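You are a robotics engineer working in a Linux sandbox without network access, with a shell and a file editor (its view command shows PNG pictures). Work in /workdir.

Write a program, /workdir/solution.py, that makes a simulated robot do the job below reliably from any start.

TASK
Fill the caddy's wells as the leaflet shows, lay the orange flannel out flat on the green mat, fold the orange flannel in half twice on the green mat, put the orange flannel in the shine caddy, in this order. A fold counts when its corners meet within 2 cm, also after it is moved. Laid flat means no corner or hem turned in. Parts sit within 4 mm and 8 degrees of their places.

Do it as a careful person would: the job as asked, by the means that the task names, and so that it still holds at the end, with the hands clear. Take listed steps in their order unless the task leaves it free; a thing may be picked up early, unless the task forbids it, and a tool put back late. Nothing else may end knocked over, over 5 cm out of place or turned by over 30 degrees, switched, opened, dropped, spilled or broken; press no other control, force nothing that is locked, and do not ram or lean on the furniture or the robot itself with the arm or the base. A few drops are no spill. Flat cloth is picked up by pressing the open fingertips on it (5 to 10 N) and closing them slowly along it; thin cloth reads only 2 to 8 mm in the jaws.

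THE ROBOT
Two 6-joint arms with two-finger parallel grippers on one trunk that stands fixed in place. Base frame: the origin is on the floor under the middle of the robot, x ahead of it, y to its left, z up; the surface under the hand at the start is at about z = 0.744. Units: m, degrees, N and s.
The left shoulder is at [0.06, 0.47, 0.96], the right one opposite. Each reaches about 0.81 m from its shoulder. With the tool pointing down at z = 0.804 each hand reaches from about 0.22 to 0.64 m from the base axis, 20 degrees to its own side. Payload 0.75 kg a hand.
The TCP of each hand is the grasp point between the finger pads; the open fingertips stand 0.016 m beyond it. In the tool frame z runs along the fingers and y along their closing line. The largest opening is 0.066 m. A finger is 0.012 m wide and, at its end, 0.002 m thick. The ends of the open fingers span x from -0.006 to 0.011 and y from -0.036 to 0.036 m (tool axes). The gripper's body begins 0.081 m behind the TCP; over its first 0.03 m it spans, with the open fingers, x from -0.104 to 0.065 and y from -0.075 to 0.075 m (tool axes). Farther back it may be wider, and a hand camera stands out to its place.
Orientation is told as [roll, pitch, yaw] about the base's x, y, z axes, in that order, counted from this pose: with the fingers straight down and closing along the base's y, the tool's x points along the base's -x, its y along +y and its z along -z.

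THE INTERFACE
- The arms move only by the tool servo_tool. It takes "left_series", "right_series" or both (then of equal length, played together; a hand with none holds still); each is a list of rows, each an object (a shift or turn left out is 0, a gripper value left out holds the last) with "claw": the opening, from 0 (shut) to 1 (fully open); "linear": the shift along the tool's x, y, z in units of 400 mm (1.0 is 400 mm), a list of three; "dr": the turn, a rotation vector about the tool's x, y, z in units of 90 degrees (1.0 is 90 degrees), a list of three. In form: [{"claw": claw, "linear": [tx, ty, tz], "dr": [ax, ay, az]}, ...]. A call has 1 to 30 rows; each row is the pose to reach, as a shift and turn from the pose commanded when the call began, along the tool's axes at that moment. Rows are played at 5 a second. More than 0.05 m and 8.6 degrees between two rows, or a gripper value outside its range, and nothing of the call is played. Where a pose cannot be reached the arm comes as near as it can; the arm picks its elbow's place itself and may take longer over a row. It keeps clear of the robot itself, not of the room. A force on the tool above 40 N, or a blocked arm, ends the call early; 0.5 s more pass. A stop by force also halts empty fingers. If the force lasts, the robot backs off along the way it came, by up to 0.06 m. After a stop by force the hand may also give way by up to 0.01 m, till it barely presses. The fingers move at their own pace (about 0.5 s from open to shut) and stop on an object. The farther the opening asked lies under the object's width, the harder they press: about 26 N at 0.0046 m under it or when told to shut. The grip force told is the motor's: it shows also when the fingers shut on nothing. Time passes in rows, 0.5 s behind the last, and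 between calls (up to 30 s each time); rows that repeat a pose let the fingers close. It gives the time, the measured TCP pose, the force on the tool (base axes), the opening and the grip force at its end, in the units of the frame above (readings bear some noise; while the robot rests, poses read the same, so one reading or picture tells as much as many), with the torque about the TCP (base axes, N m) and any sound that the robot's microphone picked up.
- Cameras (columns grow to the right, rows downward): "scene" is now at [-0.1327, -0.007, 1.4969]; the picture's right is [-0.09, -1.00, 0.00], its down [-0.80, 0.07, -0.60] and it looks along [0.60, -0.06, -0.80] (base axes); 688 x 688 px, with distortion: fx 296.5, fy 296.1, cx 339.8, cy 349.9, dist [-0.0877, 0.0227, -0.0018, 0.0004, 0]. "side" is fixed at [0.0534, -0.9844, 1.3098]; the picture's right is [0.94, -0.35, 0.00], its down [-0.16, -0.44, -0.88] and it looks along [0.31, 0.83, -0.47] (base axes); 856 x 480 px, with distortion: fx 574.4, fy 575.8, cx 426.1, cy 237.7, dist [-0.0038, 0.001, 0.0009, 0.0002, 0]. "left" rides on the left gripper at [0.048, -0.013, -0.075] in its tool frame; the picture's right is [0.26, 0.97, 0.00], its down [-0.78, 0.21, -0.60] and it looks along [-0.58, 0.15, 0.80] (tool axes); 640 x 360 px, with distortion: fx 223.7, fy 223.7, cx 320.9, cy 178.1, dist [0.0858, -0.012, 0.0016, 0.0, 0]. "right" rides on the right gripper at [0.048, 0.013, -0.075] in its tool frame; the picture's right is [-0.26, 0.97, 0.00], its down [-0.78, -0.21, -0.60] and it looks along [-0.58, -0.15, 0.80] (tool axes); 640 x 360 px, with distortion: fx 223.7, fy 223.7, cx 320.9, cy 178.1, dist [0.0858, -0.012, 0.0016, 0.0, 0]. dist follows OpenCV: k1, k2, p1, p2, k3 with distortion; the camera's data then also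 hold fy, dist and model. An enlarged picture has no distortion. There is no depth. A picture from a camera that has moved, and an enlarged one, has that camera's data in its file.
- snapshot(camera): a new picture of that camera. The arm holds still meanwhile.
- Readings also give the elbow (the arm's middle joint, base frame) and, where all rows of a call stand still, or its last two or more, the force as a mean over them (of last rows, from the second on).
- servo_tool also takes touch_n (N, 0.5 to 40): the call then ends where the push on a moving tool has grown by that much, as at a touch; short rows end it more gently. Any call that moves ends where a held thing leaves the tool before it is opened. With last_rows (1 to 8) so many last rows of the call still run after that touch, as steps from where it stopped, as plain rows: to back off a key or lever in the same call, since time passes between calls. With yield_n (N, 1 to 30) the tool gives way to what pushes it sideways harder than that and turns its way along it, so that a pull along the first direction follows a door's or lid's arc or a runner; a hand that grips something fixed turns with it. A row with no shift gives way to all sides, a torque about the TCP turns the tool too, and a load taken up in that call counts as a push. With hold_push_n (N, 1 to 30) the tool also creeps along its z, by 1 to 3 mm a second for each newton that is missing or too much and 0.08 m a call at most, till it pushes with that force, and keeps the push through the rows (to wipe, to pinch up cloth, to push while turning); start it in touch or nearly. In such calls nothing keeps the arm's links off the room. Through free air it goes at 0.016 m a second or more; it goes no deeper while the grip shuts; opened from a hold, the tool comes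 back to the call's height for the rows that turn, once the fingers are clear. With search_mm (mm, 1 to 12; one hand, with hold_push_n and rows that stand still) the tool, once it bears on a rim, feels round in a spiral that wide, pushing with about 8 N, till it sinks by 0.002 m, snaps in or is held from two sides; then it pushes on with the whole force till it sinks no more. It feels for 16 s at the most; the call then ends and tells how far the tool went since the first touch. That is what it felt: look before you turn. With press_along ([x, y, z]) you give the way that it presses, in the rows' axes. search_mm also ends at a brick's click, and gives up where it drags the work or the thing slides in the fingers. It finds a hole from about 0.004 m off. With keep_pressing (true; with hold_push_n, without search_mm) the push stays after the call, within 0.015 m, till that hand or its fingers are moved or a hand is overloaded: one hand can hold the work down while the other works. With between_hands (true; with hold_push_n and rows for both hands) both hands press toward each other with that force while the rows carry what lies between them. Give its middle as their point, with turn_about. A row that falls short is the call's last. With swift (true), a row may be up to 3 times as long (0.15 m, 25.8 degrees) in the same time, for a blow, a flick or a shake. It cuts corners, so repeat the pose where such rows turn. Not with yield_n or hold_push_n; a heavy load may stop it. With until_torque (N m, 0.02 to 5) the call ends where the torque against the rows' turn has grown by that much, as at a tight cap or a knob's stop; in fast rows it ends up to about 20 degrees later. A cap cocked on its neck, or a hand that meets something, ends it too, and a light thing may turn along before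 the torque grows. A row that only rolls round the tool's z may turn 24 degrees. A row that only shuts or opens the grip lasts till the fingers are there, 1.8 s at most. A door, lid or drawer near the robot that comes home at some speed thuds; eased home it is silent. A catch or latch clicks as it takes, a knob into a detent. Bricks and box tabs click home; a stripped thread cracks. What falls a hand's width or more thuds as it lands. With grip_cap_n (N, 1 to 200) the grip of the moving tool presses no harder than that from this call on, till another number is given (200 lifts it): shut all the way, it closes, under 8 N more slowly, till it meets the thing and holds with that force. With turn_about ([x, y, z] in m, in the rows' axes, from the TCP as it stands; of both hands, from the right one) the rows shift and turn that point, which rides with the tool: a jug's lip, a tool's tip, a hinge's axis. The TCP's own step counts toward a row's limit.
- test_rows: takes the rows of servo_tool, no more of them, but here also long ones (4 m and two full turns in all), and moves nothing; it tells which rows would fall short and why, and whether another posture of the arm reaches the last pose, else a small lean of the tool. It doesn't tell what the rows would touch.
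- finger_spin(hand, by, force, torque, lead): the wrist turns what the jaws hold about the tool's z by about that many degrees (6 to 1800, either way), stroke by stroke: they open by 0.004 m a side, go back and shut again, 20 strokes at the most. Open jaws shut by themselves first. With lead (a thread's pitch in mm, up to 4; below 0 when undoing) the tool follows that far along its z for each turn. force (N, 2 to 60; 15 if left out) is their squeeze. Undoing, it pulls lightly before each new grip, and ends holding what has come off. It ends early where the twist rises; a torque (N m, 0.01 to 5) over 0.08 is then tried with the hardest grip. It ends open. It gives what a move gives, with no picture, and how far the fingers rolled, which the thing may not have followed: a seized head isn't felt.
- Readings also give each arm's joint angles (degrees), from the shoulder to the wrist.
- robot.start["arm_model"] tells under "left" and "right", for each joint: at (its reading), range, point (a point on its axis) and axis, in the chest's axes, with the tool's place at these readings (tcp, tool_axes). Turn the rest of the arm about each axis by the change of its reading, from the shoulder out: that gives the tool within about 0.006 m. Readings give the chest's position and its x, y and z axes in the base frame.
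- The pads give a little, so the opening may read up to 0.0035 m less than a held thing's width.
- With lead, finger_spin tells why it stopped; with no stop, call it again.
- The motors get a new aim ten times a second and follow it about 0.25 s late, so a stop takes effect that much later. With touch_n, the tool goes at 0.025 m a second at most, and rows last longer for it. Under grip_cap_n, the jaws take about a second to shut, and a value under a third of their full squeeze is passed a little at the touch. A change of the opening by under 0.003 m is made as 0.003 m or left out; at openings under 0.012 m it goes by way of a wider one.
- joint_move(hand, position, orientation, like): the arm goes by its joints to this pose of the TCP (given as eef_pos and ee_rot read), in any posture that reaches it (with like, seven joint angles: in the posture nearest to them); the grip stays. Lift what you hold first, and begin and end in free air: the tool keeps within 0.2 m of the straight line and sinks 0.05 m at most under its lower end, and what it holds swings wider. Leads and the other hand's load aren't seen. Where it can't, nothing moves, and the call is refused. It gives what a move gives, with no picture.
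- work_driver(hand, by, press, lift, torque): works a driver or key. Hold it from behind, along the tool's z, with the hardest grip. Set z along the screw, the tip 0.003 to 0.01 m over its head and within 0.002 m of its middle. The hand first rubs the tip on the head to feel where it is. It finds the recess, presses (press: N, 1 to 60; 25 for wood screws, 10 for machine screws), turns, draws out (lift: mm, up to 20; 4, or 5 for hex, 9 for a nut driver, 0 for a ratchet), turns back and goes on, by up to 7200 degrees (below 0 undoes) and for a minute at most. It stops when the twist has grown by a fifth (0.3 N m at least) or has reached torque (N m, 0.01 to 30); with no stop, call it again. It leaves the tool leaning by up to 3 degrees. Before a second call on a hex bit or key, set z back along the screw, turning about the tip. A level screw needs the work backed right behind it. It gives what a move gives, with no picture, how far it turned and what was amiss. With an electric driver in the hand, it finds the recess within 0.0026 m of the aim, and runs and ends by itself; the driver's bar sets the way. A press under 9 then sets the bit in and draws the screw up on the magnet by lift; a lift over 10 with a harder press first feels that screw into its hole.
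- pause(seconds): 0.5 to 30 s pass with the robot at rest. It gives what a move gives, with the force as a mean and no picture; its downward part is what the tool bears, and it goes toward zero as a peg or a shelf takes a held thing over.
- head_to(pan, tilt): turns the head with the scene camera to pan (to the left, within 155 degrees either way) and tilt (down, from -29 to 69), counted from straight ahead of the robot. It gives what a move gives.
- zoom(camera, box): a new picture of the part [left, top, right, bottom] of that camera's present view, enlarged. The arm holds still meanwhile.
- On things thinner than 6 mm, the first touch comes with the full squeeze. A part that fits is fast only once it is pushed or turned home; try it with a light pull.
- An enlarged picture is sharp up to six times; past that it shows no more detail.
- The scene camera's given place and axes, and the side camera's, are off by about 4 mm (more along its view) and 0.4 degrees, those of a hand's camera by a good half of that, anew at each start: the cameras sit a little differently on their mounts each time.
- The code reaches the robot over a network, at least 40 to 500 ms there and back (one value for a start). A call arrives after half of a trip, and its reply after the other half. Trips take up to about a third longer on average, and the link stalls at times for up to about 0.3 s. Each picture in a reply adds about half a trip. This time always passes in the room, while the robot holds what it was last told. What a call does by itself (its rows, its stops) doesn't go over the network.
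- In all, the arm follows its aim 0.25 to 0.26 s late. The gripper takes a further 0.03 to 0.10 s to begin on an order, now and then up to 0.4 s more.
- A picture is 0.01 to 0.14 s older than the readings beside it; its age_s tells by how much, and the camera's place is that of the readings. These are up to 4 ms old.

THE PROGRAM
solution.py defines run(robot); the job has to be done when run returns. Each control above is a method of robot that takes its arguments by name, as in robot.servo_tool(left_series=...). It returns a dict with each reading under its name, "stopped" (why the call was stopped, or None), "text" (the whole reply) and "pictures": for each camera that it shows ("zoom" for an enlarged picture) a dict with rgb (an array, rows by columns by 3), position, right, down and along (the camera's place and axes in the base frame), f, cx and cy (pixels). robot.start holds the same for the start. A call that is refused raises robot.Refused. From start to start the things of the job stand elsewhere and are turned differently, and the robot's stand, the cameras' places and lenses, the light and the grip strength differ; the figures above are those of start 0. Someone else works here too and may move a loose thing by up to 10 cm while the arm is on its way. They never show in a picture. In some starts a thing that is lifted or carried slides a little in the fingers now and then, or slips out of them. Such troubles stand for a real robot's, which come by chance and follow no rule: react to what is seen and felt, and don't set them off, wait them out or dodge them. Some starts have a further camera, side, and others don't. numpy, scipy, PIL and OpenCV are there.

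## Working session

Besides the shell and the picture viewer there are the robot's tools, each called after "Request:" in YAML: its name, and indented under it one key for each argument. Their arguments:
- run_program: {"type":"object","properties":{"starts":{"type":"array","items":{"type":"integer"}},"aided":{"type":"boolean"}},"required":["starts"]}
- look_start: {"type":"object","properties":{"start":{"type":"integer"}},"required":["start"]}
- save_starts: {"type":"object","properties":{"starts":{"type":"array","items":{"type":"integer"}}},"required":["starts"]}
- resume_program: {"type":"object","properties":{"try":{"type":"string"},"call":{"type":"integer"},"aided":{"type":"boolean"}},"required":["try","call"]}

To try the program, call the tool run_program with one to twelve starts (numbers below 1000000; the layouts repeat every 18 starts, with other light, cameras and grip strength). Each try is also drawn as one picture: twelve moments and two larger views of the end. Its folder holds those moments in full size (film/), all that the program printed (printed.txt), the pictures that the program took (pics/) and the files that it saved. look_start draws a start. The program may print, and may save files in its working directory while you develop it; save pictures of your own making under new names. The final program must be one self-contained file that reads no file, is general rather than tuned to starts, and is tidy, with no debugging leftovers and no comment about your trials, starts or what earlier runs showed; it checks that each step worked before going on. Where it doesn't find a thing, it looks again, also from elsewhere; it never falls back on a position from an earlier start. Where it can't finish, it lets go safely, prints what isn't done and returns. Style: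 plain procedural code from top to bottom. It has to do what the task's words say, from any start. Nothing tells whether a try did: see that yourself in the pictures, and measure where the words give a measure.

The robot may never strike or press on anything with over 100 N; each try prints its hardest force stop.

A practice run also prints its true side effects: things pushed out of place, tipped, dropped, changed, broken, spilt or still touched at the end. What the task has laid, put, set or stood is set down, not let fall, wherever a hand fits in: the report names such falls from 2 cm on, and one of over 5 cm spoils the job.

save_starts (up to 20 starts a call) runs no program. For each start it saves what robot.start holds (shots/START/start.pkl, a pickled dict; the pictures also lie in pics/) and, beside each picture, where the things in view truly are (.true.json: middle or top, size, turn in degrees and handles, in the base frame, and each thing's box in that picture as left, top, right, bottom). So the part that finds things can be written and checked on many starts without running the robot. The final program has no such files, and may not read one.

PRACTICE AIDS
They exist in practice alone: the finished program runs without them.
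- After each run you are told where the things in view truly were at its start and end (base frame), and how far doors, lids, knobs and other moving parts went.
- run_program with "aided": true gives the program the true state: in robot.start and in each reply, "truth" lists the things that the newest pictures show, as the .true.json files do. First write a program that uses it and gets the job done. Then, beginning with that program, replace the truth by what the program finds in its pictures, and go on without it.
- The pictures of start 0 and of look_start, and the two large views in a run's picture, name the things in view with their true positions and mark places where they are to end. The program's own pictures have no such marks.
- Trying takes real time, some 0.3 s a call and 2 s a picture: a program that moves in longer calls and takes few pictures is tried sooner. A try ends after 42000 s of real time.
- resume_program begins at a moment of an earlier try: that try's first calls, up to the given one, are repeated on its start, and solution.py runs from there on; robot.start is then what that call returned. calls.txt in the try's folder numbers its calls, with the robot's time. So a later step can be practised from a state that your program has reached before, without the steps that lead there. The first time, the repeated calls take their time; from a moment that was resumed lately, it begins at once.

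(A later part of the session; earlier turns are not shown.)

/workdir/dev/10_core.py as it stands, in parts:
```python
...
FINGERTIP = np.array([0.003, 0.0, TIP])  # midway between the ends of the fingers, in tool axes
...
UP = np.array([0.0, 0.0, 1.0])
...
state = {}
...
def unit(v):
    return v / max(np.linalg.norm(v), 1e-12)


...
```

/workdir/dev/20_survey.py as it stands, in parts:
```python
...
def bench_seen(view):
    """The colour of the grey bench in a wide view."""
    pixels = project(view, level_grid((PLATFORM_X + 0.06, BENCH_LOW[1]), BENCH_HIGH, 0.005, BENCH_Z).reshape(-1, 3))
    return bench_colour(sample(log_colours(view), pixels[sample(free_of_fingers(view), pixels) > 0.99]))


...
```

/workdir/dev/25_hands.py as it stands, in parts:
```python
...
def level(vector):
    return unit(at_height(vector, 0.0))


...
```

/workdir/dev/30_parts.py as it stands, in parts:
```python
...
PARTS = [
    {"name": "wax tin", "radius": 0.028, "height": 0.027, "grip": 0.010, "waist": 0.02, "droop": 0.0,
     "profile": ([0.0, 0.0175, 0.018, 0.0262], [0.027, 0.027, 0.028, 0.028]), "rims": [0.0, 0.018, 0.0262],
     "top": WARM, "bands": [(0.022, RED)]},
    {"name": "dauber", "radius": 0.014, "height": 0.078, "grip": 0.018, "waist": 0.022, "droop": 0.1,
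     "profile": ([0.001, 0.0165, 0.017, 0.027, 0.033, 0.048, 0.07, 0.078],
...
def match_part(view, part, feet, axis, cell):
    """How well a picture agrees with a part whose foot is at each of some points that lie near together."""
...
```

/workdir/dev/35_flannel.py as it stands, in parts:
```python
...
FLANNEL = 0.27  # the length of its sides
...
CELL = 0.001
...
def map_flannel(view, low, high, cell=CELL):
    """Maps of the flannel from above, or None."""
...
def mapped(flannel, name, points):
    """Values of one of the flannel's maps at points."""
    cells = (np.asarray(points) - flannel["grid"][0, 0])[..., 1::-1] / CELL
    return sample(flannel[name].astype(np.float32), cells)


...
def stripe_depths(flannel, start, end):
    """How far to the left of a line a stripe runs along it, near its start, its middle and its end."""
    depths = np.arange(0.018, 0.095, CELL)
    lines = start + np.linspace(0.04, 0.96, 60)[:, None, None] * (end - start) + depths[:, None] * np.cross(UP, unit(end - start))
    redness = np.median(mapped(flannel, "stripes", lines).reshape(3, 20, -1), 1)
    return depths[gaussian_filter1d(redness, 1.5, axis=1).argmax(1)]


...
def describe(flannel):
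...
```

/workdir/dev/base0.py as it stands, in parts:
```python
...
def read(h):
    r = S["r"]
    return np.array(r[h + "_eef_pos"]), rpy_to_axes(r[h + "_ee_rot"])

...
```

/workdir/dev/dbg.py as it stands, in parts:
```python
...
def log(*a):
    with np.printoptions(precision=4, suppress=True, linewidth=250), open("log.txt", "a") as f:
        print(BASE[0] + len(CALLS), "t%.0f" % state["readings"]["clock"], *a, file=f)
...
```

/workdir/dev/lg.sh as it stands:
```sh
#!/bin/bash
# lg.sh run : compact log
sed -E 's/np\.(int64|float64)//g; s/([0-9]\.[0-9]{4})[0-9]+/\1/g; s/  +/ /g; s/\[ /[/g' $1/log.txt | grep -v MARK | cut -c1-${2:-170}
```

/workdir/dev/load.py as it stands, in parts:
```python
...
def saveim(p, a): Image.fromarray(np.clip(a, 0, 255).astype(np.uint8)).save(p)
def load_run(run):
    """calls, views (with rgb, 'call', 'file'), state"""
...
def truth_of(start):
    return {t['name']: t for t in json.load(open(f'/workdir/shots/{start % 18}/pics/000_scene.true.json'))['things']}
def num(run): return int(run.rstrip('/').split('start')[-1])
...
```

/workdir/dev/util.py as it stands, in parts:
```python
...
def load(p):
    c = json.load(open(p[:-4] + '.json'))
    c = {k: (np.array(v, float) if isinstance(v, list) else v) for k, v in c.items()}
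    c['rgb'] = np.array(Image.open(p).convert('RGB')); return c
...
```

View /workdir/pics/m.png

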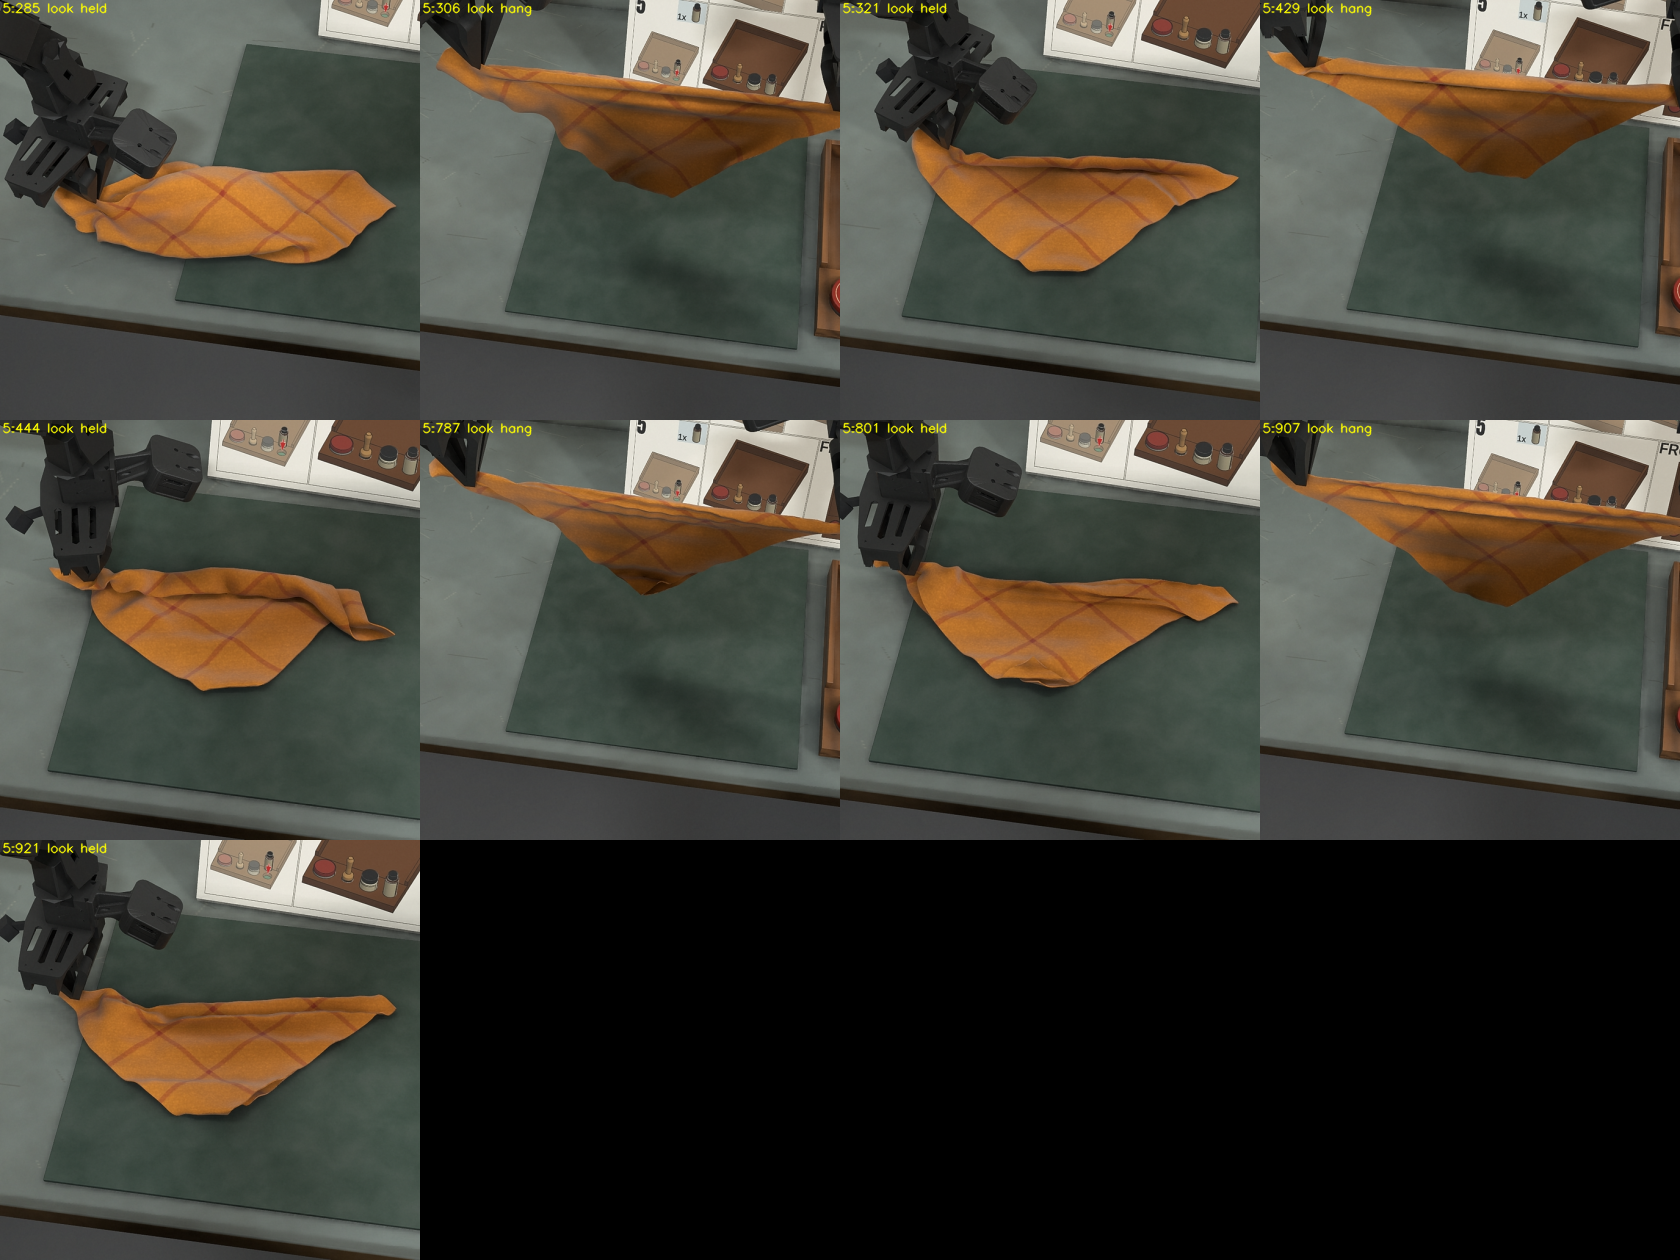

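```bash
cd /workdir && cat > dev/t44.py <<'E'
exec(open('/workdir/dev/load.py').read())
def remap(v,st):
    state.update(st); t=v['truth']['orange flannel']; c=np.array(t['own_corners'])
    low,high=c.min(0)-.06,c.max(0)+.06
    f=map_flannel(v,low,high); return (describe(f) if f else None),t
def hem_profile(flannel,start,end):
    depths=np.arange(-0.02,0.08,CELL); n=round(np.linalg.norm(end-start)/CELL)
    cover=mapped(flannel,"mask",np.linspace(start,end,n)[:,None]+depths[:,None]*np.cross(UP,unit(end-start)))>0.5
    cover[:,-1]=True
    return depths[cover.argmax(1)]
if __name__=='__main__':
  for run in sys.argv[1:]:
    calls,views,st=load_run(run)
    for v in views:
        if v.get('tag','').startswith(('look round','look slid','look flat','look start')) and v['truth']['orange flannel']['lies_open']>.8:
            f,t=remap(v,st); b=f['box']
            print(num(run),os.path.basename(v['file'])[:3],t['lies_open'],'A%.3f'%(f['area']/FLANNEL**2),np.round(f['sides']*1000),'G',np.round(f['gaps']*1000))
            print('    ',' '.join('%s %s p%d..%d'%(n,np.round(stripe_depths(f,b[k],b[(k+1)%4])*1000).astype(int),*(1000*np.percentile(hem_profile(f,b[k],b[(k+1)%4])[8:-8],[0,100]))) for k,n in enumerate('LNRF')))
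E
R=runs/071_start; python3 dev/t44.py ${R}1 ${R}3 ${R}7 ${R}12 ${R}14 ${R}16 runs/065_start12 runs/034_*
```

```text
1 645 0.91 A0.991 [247. 262. 276. 294.] G [9. 1. 7. 6.]
     L [56 57 59] p-15..11 N [62 66 74] p-5..5 R [63 60 58] p-4..9 F [67 65 65] p-3..7
1 752 0.9 A1.014 [262. 278. 283. 277.] G [ 9.  3. 16. 39.]
     L [67 67 66] p-1..18 N [69 65 18] p-2..16 R [62 59 54] p-6..58 F [67 65 61] p-3..41
1 778 0.9 A1.013 [262. 279. 281. 274.] G [10.  1. 18. 37.]
     L [66 66 66] p-9..9 N [67 62 57] p-3..18 R [62 60 55] p-7..57 F [67 65 62] p-3..38
3 514 0.88 A0.924 [265. 240. 258. 279.] G [27. 10. 18.  1.]
     L [54 52 49] p-6..28 N [57 58 61] p-15..22 R [67 67 66] p0..16 F [66 65 65] p-4..38
3 600 0.81 A0.865 [232. 242. 264. 258.] G [ 0.  6.  4. 11.]
     L [30 36 46] p-20..9 N [71 62 67] p0..4 R [65 67 66] p-3..8 F [38 43 44] p-3..9
7 525 0.92 A0.985 [275. 260. 259. 275.] G [9. 5. 2. 1.]
     L [66 66 58] p-1..6 N [68 67 65] p-5..3 R [56 59 61] p-3..1 F [63 61 60] p-1..8
7 570 0.95 A1.015 [273. 274. 273. 274.] G [38.  6.  0.  1.]
     L [66 67 66] p0..42 N [65 66 64] p-1..3 R [60 61 61] p-2..4 F [62 63 62] p-5..50
12 437 0.94 A0.985 [267. 281. 280. 239.] G [18.  7.  1.  1.]
     L [59 61 62] p0..17 N [60 26 18] p-20..9 R [65 65 65] p0..1 F [67 66 68] p-4..16
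12 480 0.94 A0.987 [263. 285. 283. 243.] G [19. 14.  2.  1.]
     L [56 60 64] p0..33 N [61 21 39] p-20..79 R [66 65 65] p0..1 F [68 67 68] p-3..19
12 525 0.94 A0.990 [267. 260. 279. 259.] G [16.  4.  5.  2.]
     L [59 60 62] p0..14 N [44 43 43] p-16..5 R [66 65 65] p-1..3 F [69 68 68] p-3..15
12 568 0.93 A0.967 [265. 270. 278. 254.] G [22. 10.  8.  1.]
     L [57 60 61] p-1..33 N [52 46 43] p-5..20 R [65 65 65] p0..3 F [69 67 68] p-3..31
14 520 0.87 A0.934 [269. 239. 275. 261.] G [1. 1. 8. 2.]
     L [66 67 65] p-3..1 N [64 62 59] p-3..1 R [61 61 58] p-3..7 F [52 40 31] p-1..3
14 566 0.84 A0.898 [239. 247. 271. 261.] G [2. 5. 0. 8.]
     L [67 67 66] p0..1 N [67 66 63] p0..3 R [28 27 34] p-20..8 F [42 39 34] p0..6
14 611 0.94 A0.985 [274. 277. 253. 272.] G [21.  4.  9.  3.]
     L [66 67 66] p0..30 N [67 66 65] p0..8 R [43 50 59] p-15..8 F [61 61 63] p-1..19
16 372 0.86 A0.963 [221. 267. 289. 295.] G [12. 13.  5. 13.]
     L [26 45 63] p-20..79 N [79 71 63] p-11..11 R [61 61 59] p-1..79 F [75 18 79] p-9..14
16 453 0.95 A1.044 [276. 281. 268. 280.] G [ 3.  7. 15.  2.]
     L [63 60 52] p-3..9 N [74 70 67] p-5..16 R [67 67 65] p-2..29 F [66 66 65] p-6..2
16 501 0.9 A1.011 [277. 270. 274. 260.] G [ 0.  7. 10.  5.]
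     L [62 62 61] p-10..5 N [56 52 49] p-3..8 R [66 67 66] p-10..8 F [63 64 62] p-4..1
16 547 0.92 A1.038 [278. 270. 273. 271.] G [0. 8. 8. 2.]
     L [62 62 61] p-11..5 N [57 55 56] p-6..5 R [66 67 67] p-9..6 F [65 67 64] p-5..1
16 595 0.92 A1.030 [277. 269. 274. 269.] G [0. 7. 9. 6.]
     L [62 62 62] p-10..5 N [56 54 54] p-7..5 R [66 66 66] p-10..7 F [64 66 63] p-2..1
12 457 0.98 A1.032 [273. 272. 274. 274.] G [1. 3. 1. 0.]
     L [65 66 66] p-1..2 N [66 66 65] p-1..2 R [60 62 61] p-1..1 F [60 62 60] p-2..2
12 337 0.91 A0.900 [275. 218. 260. 279.] G [ 1.  3. 17.  2.]
     L [64 65 58] p-2..6 N [36 47 73] p-2..56 R [60 62 61] p-3..79 F [61 61 61] p-4..2
12 351 0.93 A0.926 [266. 211. 278. 299.] G [ 1.  2. 24.  3.]
     L [61 65 62] p-1..2 N [94 56 18] p0..79 R [60 62 61] p-1..79 F [63 60 52] p-5..3
12 393 0.97 A1.017 [274. 264. 275. 274.] G [1. 5. 6. 1.]
     L [66 66 67] p0..3 N [65 65 68] p-1..6 R [62 62 60] p0..3 F [58 56 55] p-6..1
12 435 0.98 A1.035 [272. 273. 277. 273.] G [1. 3. 1. 0.]
     L [64 66 66] p-1..2 N [65 65 65] p0..1 R [60 62 61] p-1..1 F [61 62 61] p-1..2
```

```bash
cd /workdir && dev/lg.sh runs/071_start11 190 | sed -n 1,45p; cat > dev/t45.py <<'E'
import pickle,sys,numpy as np
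for run in sys.argv[1:]:
    calls,views,st=pickle.load(open(run+'/log.pkl','rb')); last=None; out=[]
    for i,(n,a,r) in enumerate(calls):
        for t in r.get('truth') or []:
            if t['name']=='shine caddy':
                c=np.array(t['centre'][:2])
                if last is not None and np.linalg.norm(c-last)>.0015: out.append((i+1,np.round((c-last)*1000).tolist()))
                last=c
    print(run,out)
E
python3 dev/t45.py runs/071_*
```

```text
3 t8 cached calibration
5 t8 WELLS [] [('0.35', array([-3., 2.])), ('0.28', array([-9., 5.])), ('0.12', array([-9., 7.])), ('0.17', array([-4., 3.]))]
7 t8 SEEN wax tin 0 0.84 [0.3021 0.3235 0.74 ] [0. 0. 1.] [0.306, 0.321, 0.753] 0
7 t8 WELL GRIP 0.0 42.5340
10 t14 CLOSE left wax tin 0.93 [0.3009 0.3233 0.74 ] [0. 0. 1.] [0.306, 0.321, 0.753]
12 t16 CLOSE left wax tin 0.02 [0.3124 0.3198 0.74 ] [0. 0. 1.] [0.364, 0.371, 0.753]
18 t23 WELLS [] [('0.33', array([-3., 2.])), ('0.29', array([-9., 5.])), ('0.11', array([-9., 7.])), ('0.17', array([-4., 3.]))]
20 t23 SEEN wax tin 0 0.83 [0.3598 0.3744 0.74 ] [0. 0. 1.] [0.364, 0.371, 0.753] 0
20 t23 WELL GRIP 0.0 42.5381
23 t30 CLOSE left wax tin 0.93 [0.3585 0.3743 0.74 ] [0. 0. 1.] [0.364, 0.371, 0.753]
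25 t32 CLOSE left wax tin 0.89 [0.3587 0.3745 0.74 ] [0. 0. 1.] [0.364, 0.371, 0.753]
31 t38 gripped left [0.3594 0.3749 0.7655] miss [-2.2 1.3 -0.5] [0.1 0.4 -0.2] F [2.7, -1.2, 5.5] w 0.0542 30.3
35 t49 stood left [0.3209 -0.0132 0.7677] miss [0.8 2.2 -23.8] [0.1 -0. -0.2] F [1.1, -0.7, 3.9] w 0.0537 28.8
42 t63 CLOSE right wax tin 0.93 [0.3217 -0.0118 0.744 ] [0. 0. 1.] [0.326, -0.015, 0.757]
44 t65 CLOSE right wax tin 0.89 [0.3216 -0.0119 0.744 ] [0. 0. 1.] [0.326, -0.015, 0.757]
49 t70 gripped right [0.3217 -0.0122 0.7677] miss [-1.4 -2.9 -2.3] [-0.2 0.5 0.2] F [-6.1, -8.9, 3.8] w 0.0539 29.7
54 t77 HELD 0.000 0.82 0.82 0.0539
54 t77 WELL [-0.4069 0.4413 0. ] 44
59 t82 over well right [0.3265 -0.2239 0.7866] miss [-0.3 0.5 -1.1] [-0.2 0.3 0.1] F [-4.7, -4.1, 1.3] w 0.0539 29.9
60 t84 tried 0.0023 right [0.3282 -0.2217 0.7804] miss [1.5 2.8 2.2] [0.5 -0.3 -0. ] F [-2.4, -2.8, 8.4] w 0.0539 29.7
60 t84 seated 0.0023 right [0.3282 -0.2217 0.7804] miss [1.5 2.8 2.2] [0.5 -0.3 -0. ] F [-2.4, -2.8, 8.4] w 0.0539 29.7
66 t94 stood right [0.3191 -0.0178 0.7679] miss [-0.8 -2.4 -21.9] [-0.1 -0.2 0.4] F [0.7, -0.3, 5.7] w 0.0539 29.6
72 t103 WELLS [] [('0.35', array([-3., 1.])), ('0.27', array([-9., 5.])), ('0.10', array([-9., 7.])), ('0.16', array([-3., 2.]))]
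74 t103 SEEN wax tin 0 0.87 [0.3195 -0.0203 0.744 ] [0. 0. 1.] [0.324, -0.023, 0.757] 0
74 t103 WELL GRIP 0.0 42.5276
77 t111 CLOSE right wax tin 0.94 [0.3197 -0.0195 0.744 ] [0. 0. 1.] [0.324, -0.023, 0.757]
79 t113 CLOSE right wax tin 0.89 [0.3194 -0.0198 0.744 ] [0. 0. 1.] [0.324, -0.023, 0.757]
86 t120 gripped right [0.321 -0.0172 0.7701] miss [0.1 -0. 0.1] [0.3 0.2 -0.1] F [7.2, 11.4, 0.7] w 0.0539 30.3
88 t122 STOPPED servo_tool stopped in row 1 (right hand): the held thing left the tool; the commanded pose is now the measured one
94 t131 WELLS [] [('0.34', array([-3., 2.])), ('0.29', array([-9., 5.])), ('0.10', array([-9., 7.])), ('0.16', array([-4., 2.]))]
96 t131 SEEN wax tin 0 0.88 [0.311 -0.0183 0.744 ] [0. 0. 1.] [0.315, -0.021, 0.757] 0
96 t131 WELL GRIP 0.0 42.5293
99 t139 CLOSE right wax tin 0.93 [0.311 -0.0175 0.744 ] [0. 0. 1.] [0.315, -0.021, 0.757]
101 t140 CLOSE right wax tin 0.89 [0.3108 -0.0174 0.744 ] [0. 0. 1.] [0.315, -0.021, 0.757]
108 t147 gripped right [0.3111 -0.0145 0.7684] miss [-1.2 0.3 -1.6] [0.1 0.3 -0.6] F [6.0, 8.4, 0.8] w 0.0541 30.2
113 t154 HELD -0.001 0.79 0.79 0.0539
113 t154 WELL [-0.2807 0.79 0. ] 44
118 t159 over well right [0.3274 -0.2222 0.7866] miss [-1.7 -0. -1.8] [0.1 0.2 -0. ] F [1.9, 0.5, 2.9] w 0.0539 29.5
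119 t160 tried 0.0029 right [0.3277 -0.2224 0.7805] miss [-1.4 -0.3 1.6] [0.1 0.1 0.2] F [-1.4, -2.5, 13.2] w 0.0539 29.6
119 t160 seated 0.0029 right [0.3277 -0.2224 0.7805] miss [-1.4 -0.3 1.6] [0.1 0.1 0.2] F [-1.4, -2.5, 13.2] w 0.0539 29.6
125 t171 stood right [0.3207 -0.0133 0.769 ] miss [-0.7 -0.6 -21.5] [0.2 -0. 0.3] F [-3.1, -5.2, 5.7] w 0.0539 29.3
131 t180 WELLS [] [('0.34', array([-3., 2.])), ('0.28', array([-9., 5.])), ('0.11', array([-9., 7.])), ('0.15', array([-4., 4.]))]
133 t180 SEEN wax tin 0 0.87 [0.3205 -0.0165 0.744 ] [0. 0. 1.] [0.324, -0.019, 0.757] 0
133 t180 WELL GRIP 0.0 42.5327
136 t188 CLOSE right wax tin 0.93 [0.3206 -0.0159 0.744 ] [0. 0. 1.] [0.324, -0.019, 0.757]
runs/071_start1 []
runs/071_start11 [(241, [-6.0, -9.0])]
runs/071_start12 []
runs/071_start14 [(104, [-1.0, -2.0]), (436, [-2.0, -6.0]), (439, [0.0, -2.0])]
runs/071_start16 [(294, [-2.0, -3.0]), (297, [0.0, -3.0])]
runs/071_start3 [(167, [-2.0, -1.0])]
runs/071_start5 [(395, [-1.0, -4.0]), (865, [0.0, -5.0])]
runs/071_start7 []
```

```bash
cd /workdir && dev/lg.sh runs/071_start11 150 | sed -n '46,200p' | grep -v -E "CLOSE|GRIP|gripped|SEEN dauber [2-9]|SEEN dauber 1[0-9]" | head -32; for s in 1 3 5 7 12 14 16; do echo -n "$s: "; grep -E "tried|seated" runs/071_start$s/log.txt | awk '{printf "%s%s ", substr($3,1,1), $4*1000}'; echo; done; python3 - <<'E'
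exec(open('/workdir/dev/load.py').read())
calls,views,st=load_run('runs/071_start11')
ims=[]
for v in views:
    if v['call'] in (54,113) or (v['call']>165 and 'hand' not in v and 'dist' not in v and len(ims)<6):
        im=v['rgb']; im=cv2.resize(im,(int(im.shape[1]*300/im.shape[0]),300),interpolation=cv2.INTER_AREA); cv2.putText(im,str(v['call']),(2,14),0,.5,(255,255,0),1); ims.append(im)
saveim('pics/m.png',np.hstack(ims))
E
```

```text
147 t201 HELD -0.001 0.82 0.82 0.0539
147 t201 WELL [-0.3225 0.6493 0. ] 45
152 t206 over well right [0.3296 -0.2209 0.7889] miss [0.6 1.5 -0.7] [-0.1 0.1 0.5] F [-5.0, -3.7, 1.8] w 0.0539 30.0
153 t207 tried 0.0036 right [0.3303 -0.2208 0.781 ] miss [1.3 1.6 0.9] [0.1 -0.1 0.7] F [-0.7, 0.7, 5.6] w 0.0539 30.2
153 t207 seated 0.0036 right [0.3303 -0.2208 0.781 ] miss [1.3 1.6 0.9] [0.1 -0.1 0.7] F [-0.7, 0.7, 5.6] w 0.0539 30.2
159 t218 stood right [0.321 -0.014 0.7702] miss [-0.3 -1.2 -21.4] [-0.1 -0.2 0.4] F [0.1, 0.5, 5.3] w 0.0539 30.1
165 t227 WELLS [] [('0.33', array([-3., 2.])), ('0.26', array([-8., 5.])), ('0.12', array([-9., 7.])), ('0.16', array([-4., 3.]))]
167 t227 SEEN wax tin 0 0.87 [0.3215 -0.017 0.744 ] [0. 0. 1.] [0.325, -0.02, 0.757] 0
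182 t249 HELD -0.003 0.79 0.79 0.0541
182 t249 WELL [-0.1877 0.5959 0. ] 46
187 t253 over well right [0.3298 -0.2204 0.7899] miss [0.7 2. -0.3] [0.3 -0.3 0.1] F [-3.4, -0.6, 0.8] w 0.0541 29.7
188 t255 tried 0.0048 right [0.3296 -0.2202 0.7805] miss [0.5 2.3 -0.2] [0.3 -0.3 0.4] F [-2.7, -1.7, 4.0] w 0.0541 30.0
189 t256 seated 0.0049 right [0.3292 -0.2206 0.7804] miss [0.1 1.9 1.2] [0.2 -0.1 0.4] F [-1.5, -0.3, 6.6] w 0.0541 29.8
195 t264 WELLS [0] [('0.86', array([-2., -1.])), ('0.26', array([-8., 5.])), ('0.10', array([-9., 7.])), ('0.16', array([-4., 3.]))]
197 t264 SEEN dauber 0 0.76 [0.2683 0.213 0.74 ] [0. 0. 1.] [0.272, 0.21, 0.779] 0
213 t290 stood left [0.3191 -0.0161 0.7789] miss [-1.9 0.8 -22. ] [-0.1 -0.1 0.5] F [1.5, -2.1, 7.8] w 0.0264 29.1
234 t320 HELD -0.001 0.29 0.29 0.0264
234 t320 WELL [-0.4238 0.7025 0. ] 62
239 t325 over well right [0.3272 -0.2863 0.7969] miss [-0. 0. -0.] [-0.1 0. 0.1] F [6.3, 2.4, -5.6] w 0.0264 29.7
240 t327 tried 0.0025 right [0.3271 -0.2839 0.7895] miss [-0.2 2.4 2. ] [0.4 -0.5 0.2] F [0.8, -0.6, 10.0] w 0.0264 29.8
241 t335 STOPPED servo_tool stopped in row 3 (right hand): it sank and bears again, or is held from two sides; the commanded pose is now the measured 
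241 t335 seated 0.0109 right [0.3232 -0.2938 0.781 ] miss [0. 0. 0.] [0. 0. 0.] F [2.7, 0.6, 1.2] w 0.0264 29.9
247 t343 WELLS [0] [('0.87', array([-2., -1.])), ('0.21', array([-5., 2.])), ('0.12', array([-9., 7.])), ('0.15', array([-4., 4.]))]
249 t343 SEEN dauber 0 0.30 [0.6582 0.5829 0.74 ] [0. 0. 1.] [0.333, -0.287, 0.785] 35
249 t343 SEEN dauber 0 0.39 [0.3323 0.2446 0.74 ] [-0.8988 -0.4384 0. ] [0.333, -0.287, 0.785] 35
250 t343 SEEN dauber 1 0.31 [0.6594 -0.124 0.74 ] [0. 0. 1.] [0.333, -0.287, 0.785] 35
250 t343 SEEN dauber 1 0.30 [0.3371 -0.3433 0.759 ] [0.9976 0.0698 0. ] [0.333, -0.287, 0.785] 35
273 t428 Traceback (most recent call last):
 File "solution.py", line 2242, in run
 f(robot)
 ~^^^^^^^
 File "solution.py", line 2298, in run
1: t7.2 s8.6 t5.9 s10.9 t5.2 s9.8 t3.5 s14 
3: t7.1 s8 t6.1 s13.3 t1.2 s4.8 t4.8 s11.8 t5.8 s13.5 
5: t6.8 s7.9 t1.8 s14.6 t6.1 s12.9 t6.4 s13.7 
7: t4.9 s4.9 t5.2 s13.6 t4.3 s11.5 t6.8 s10.1 
12: t4.8 s4.8 t3.2 s12.4 t6.8 s13.8 t6.5 s13.9 
14: t4.9 s5 t1.3 s12.4 t6.2 s12.8 t4.7 s12.6 
16: t6.3 s8.5 t6.3 s13.6 t5 s12.4 t-2.3 s11.6 
```

View /workdir/pics/m.png

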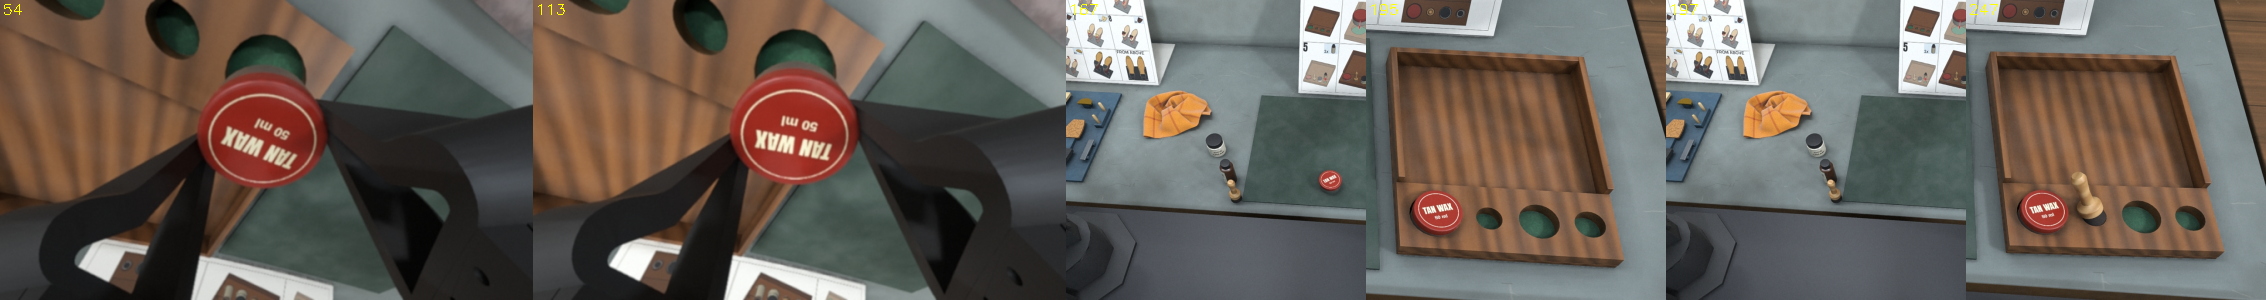

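```bash
cd /workdir && cat > dev/t46.py <<'E'
exec(open('/workdir/dev/load.py').read())
def log(*a): pass
for run in sys.argv[1:]:
    calls,views,st=load_run(run); state.update(st)
    L=open(run+'/log.txt').read().split('\n')
    for i,l in enumerate(L):
        if ' HELD ' in l and 'over well' in L[i+2]:
            k=int(l.split()[0]); k2=int(L[i+2].split()[0]); v=[v for v in views if v['call']==k][0]
            w=float(l.split()[-1]); n=int(np.argmin([abs(2*p['radius']-.0015-w) for p in PARTS])); part=PARTS[n]
            T=v['truth']; cad=T['shine caddy']; c=np.array(T[part['name']]['centre'])
            off=np.array(truth_of(num(run))['green mat']['top'][:2])-st['mat'][:2]
            state['bench']=bench_seen(v); pos,ax=v['tool']
            foot0=np.r_[c[:2]-off,c[2]-part['height']/2]
            g=np.array([[a,b,z] for a in np.arange(-.005,.0051,.0005) for b in np.arange(-.005,.0051,.0005) for z in np.arange(-.002,.0021,.001)])
            tips=pos+ax@FINGERTIP; base=tips-part['grip']*UP
            s=match_part(v,part,base+g,UP,.0005); b=g[s.argmax()]
            F=np.array([level(ax[:,0]),level(ax[:,1]),UP])
            print(num(run),k,part['name'][:6],'seen-nominal',np.round(F@b*1000,1),'%.2f'%s.max(),'true-nominal',np.round(F@(foot0-base)*1000,1),'tilt',T[part['name']]['tilt'],L[i+3].split()[3])
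E
python3 dev/t46.py runs/071_*
```

```text
1 44 wax ti seen-nominal [ 1.4 -1.2 -1. ] 0.85 true-nominal [ 2.5  0.  -0.4] tilt 0 0.0072
1 91 dauber seen-nominal [-0.9 -1.3 -2. ] 0.62 true-nominal [ 1.1 -1.5 -0.3] tilt 1 0.0059
1 139 cream  seen-nominal [ 0.3 -1.   1. ] 0.85 true-nominal [ 0.2 -1.6  0.9] tilt 0 0.0052
1 191 edge d seen-nominal [ 2.2 -1.2 -2. ] 0.76 true-nominal [ 3.6 -1.6 -1.3] tilt 0 0.0035
11 54 wax ti seen-nominal [-2.6 -1.6 -2. ] 0.78 true-nominal [-0.7 -2.   6.7] tilt 0 0.0023
11 113 wax ti seen-nominal [-0.1 -2.1  0. ] 0.77 true-nominal [ 0.6 -1.4  4.8] tilt 0 0.0029
11 147 wax ti seen-nominal [-0.4 -1.7  0. ] 0.79 true-nominal [ 0.2 -1.9  4.7] tilt 1 0.0036
11 182 wax ti seen-nominal [ 0.3 -1.8  2. ] 0.82 true-nominal [ 0.4 -2.   3.8] tilt 0 0.0048
11 234 dauber seen-nominal [-1.3 -1.6  1. ] 0.54 true-nominal [ 0.6 -1.5  5.7] tilt 1 0.0025
12 41 wax ti seen-nominal [-1.4 -1.5  2. ] 0.82 true-nominal [1.3 0.6 3. ] tilt 0 0.0048
12 88 dauber seen-nominal [-3.2 -1.5  2. ] 0.69 true-nominal [-2.   1.5  3.6] tilt 1 0.0032
12 140 cream  seen-nominal [ 2.8 -0.7 -1. ] 0.85 true-nominal [ 5.3 -3.8 -0.7] tilt 1 0.0068
12 189 edge d seen-nominal [-4.1 -3.3  2. ] 0.38 true-nominal [ 1.  -4.9  5.2] tilt 1 0.0065
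14 45 wax ti seen-nominal [-3.6 -1.8  1. ] 0.85 true-nominal [-6.6 -1.8  3. ] tilt 0 0.0049
14 97 dauber seen-nominal [-2.3 -1.4 -2. ] 0.71 true-nominal [-6.   3.3  3.2] tilt 0 0.0013
14 147 cream  seen-nominal [-1.7 -0.7  1. ] 0.86 true-nominal [-7.   2.2  2.4] tilt 0 0.0062
14 198 edge d seen-nominal [-5.3 -0.9 -1. ] 0.33 true-nominal [ 5.1 -2.3  2.3] tilt 1 0.0047
16 43 wax ti seen-nominal [ 2. -1. -1.] 0.82 true-nominal [ 0.5 -2.1 -0.8] tilt 0 0.0063
16 93 dauber seen-nominal [ 5.2 -0.4 -2. ] 0.48 true-nominal [ 3.  -3.3 -5.8] tilt 0 0.0063
16 144 cream  seen-nominal [ 2.2 -1.2 -2. ] 0.80 true-nominal [ 1.1 -3.7 -2.5] tilt 0 0.0050
16 196 edge d seen-nominal [-2.7 -1.1 -1. ] 0.63 true-nominal [-2.4 -4.9 -0.7] tilt 1 -0.0023
3 56 wax ti seen-nominal [ 2.3 -1.1 -2. ] 0.81 true-nominal [ 2.1 -0.9 -1.7] tilt 2 0.0071
3 108 dauber seen-nominal [ 4.5 -0.9 -1. ] 0.57 true-nominal [ 4.9 -1.1 -2.7] tilt 0 0.0061
3 160 cream  seen-nominal [-0.7 -1.2  2. ] 0.81 true-nominal [-0.1 -0.3  4. ] tilt 1 0.0012
3 216 cream  seen-nominal [ 0.3 -1.   1. ] 0.80 true-nominal [ 0.8 -0.2  2. ] tilt 0 0.0048
3 267 edge d seen-nominal [ 3.7 -1.1 -2. ] 0.77 true-nominal [ 4.4 -0.4 -1.3] tilt 0 0.0058
5 42 wax ti seen-nominal [-0.3 -1.1  0. ] 0.88 true-nominal [-0.1 -0.9  0.9] tilt 0 0.0068
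5 92 dauber seen-nominal [-1.  -1.2 -1. ] 0.72 true-nominal [-0.6 -1.2  1. ] tilt 0 0.0018
5 143 cream  seen-nominal [ 4.7 -0.7 -2. ] 0.83 true-nominal [ 3.2 -1.8 -2.2] tilt 1 0.0061
5 189 edge d seen-nominal [-0.1 -1.   0. ] 0.64 true-nominal [ 0.4 -1.5  2.4] tilt 0 0.0064
7 43 wax ti seen-nominal [-4.9 -1.3  0. ] 0.45 true-nominal [-1.7 -1.3 15.9] tilt 0 0.0049
7 94 dauber seen-nominal [-0.2 -0.5  2. ] 0.54 true-nominal [ 0.1 -1.4  2.3] tilt 1 0.0052
7 146 cream  seen-nominal [-1.  -0.3  0. ] 0.71 true-nominal [ 1.3 -0.   0.7] tilt 1 0.0043
7 195 edge d seen-nominal [-1.6 -1.3 -2. ] 0.39 true-nominal [-1.8 -0.8 -3.4] tilt 1 0.0068
```

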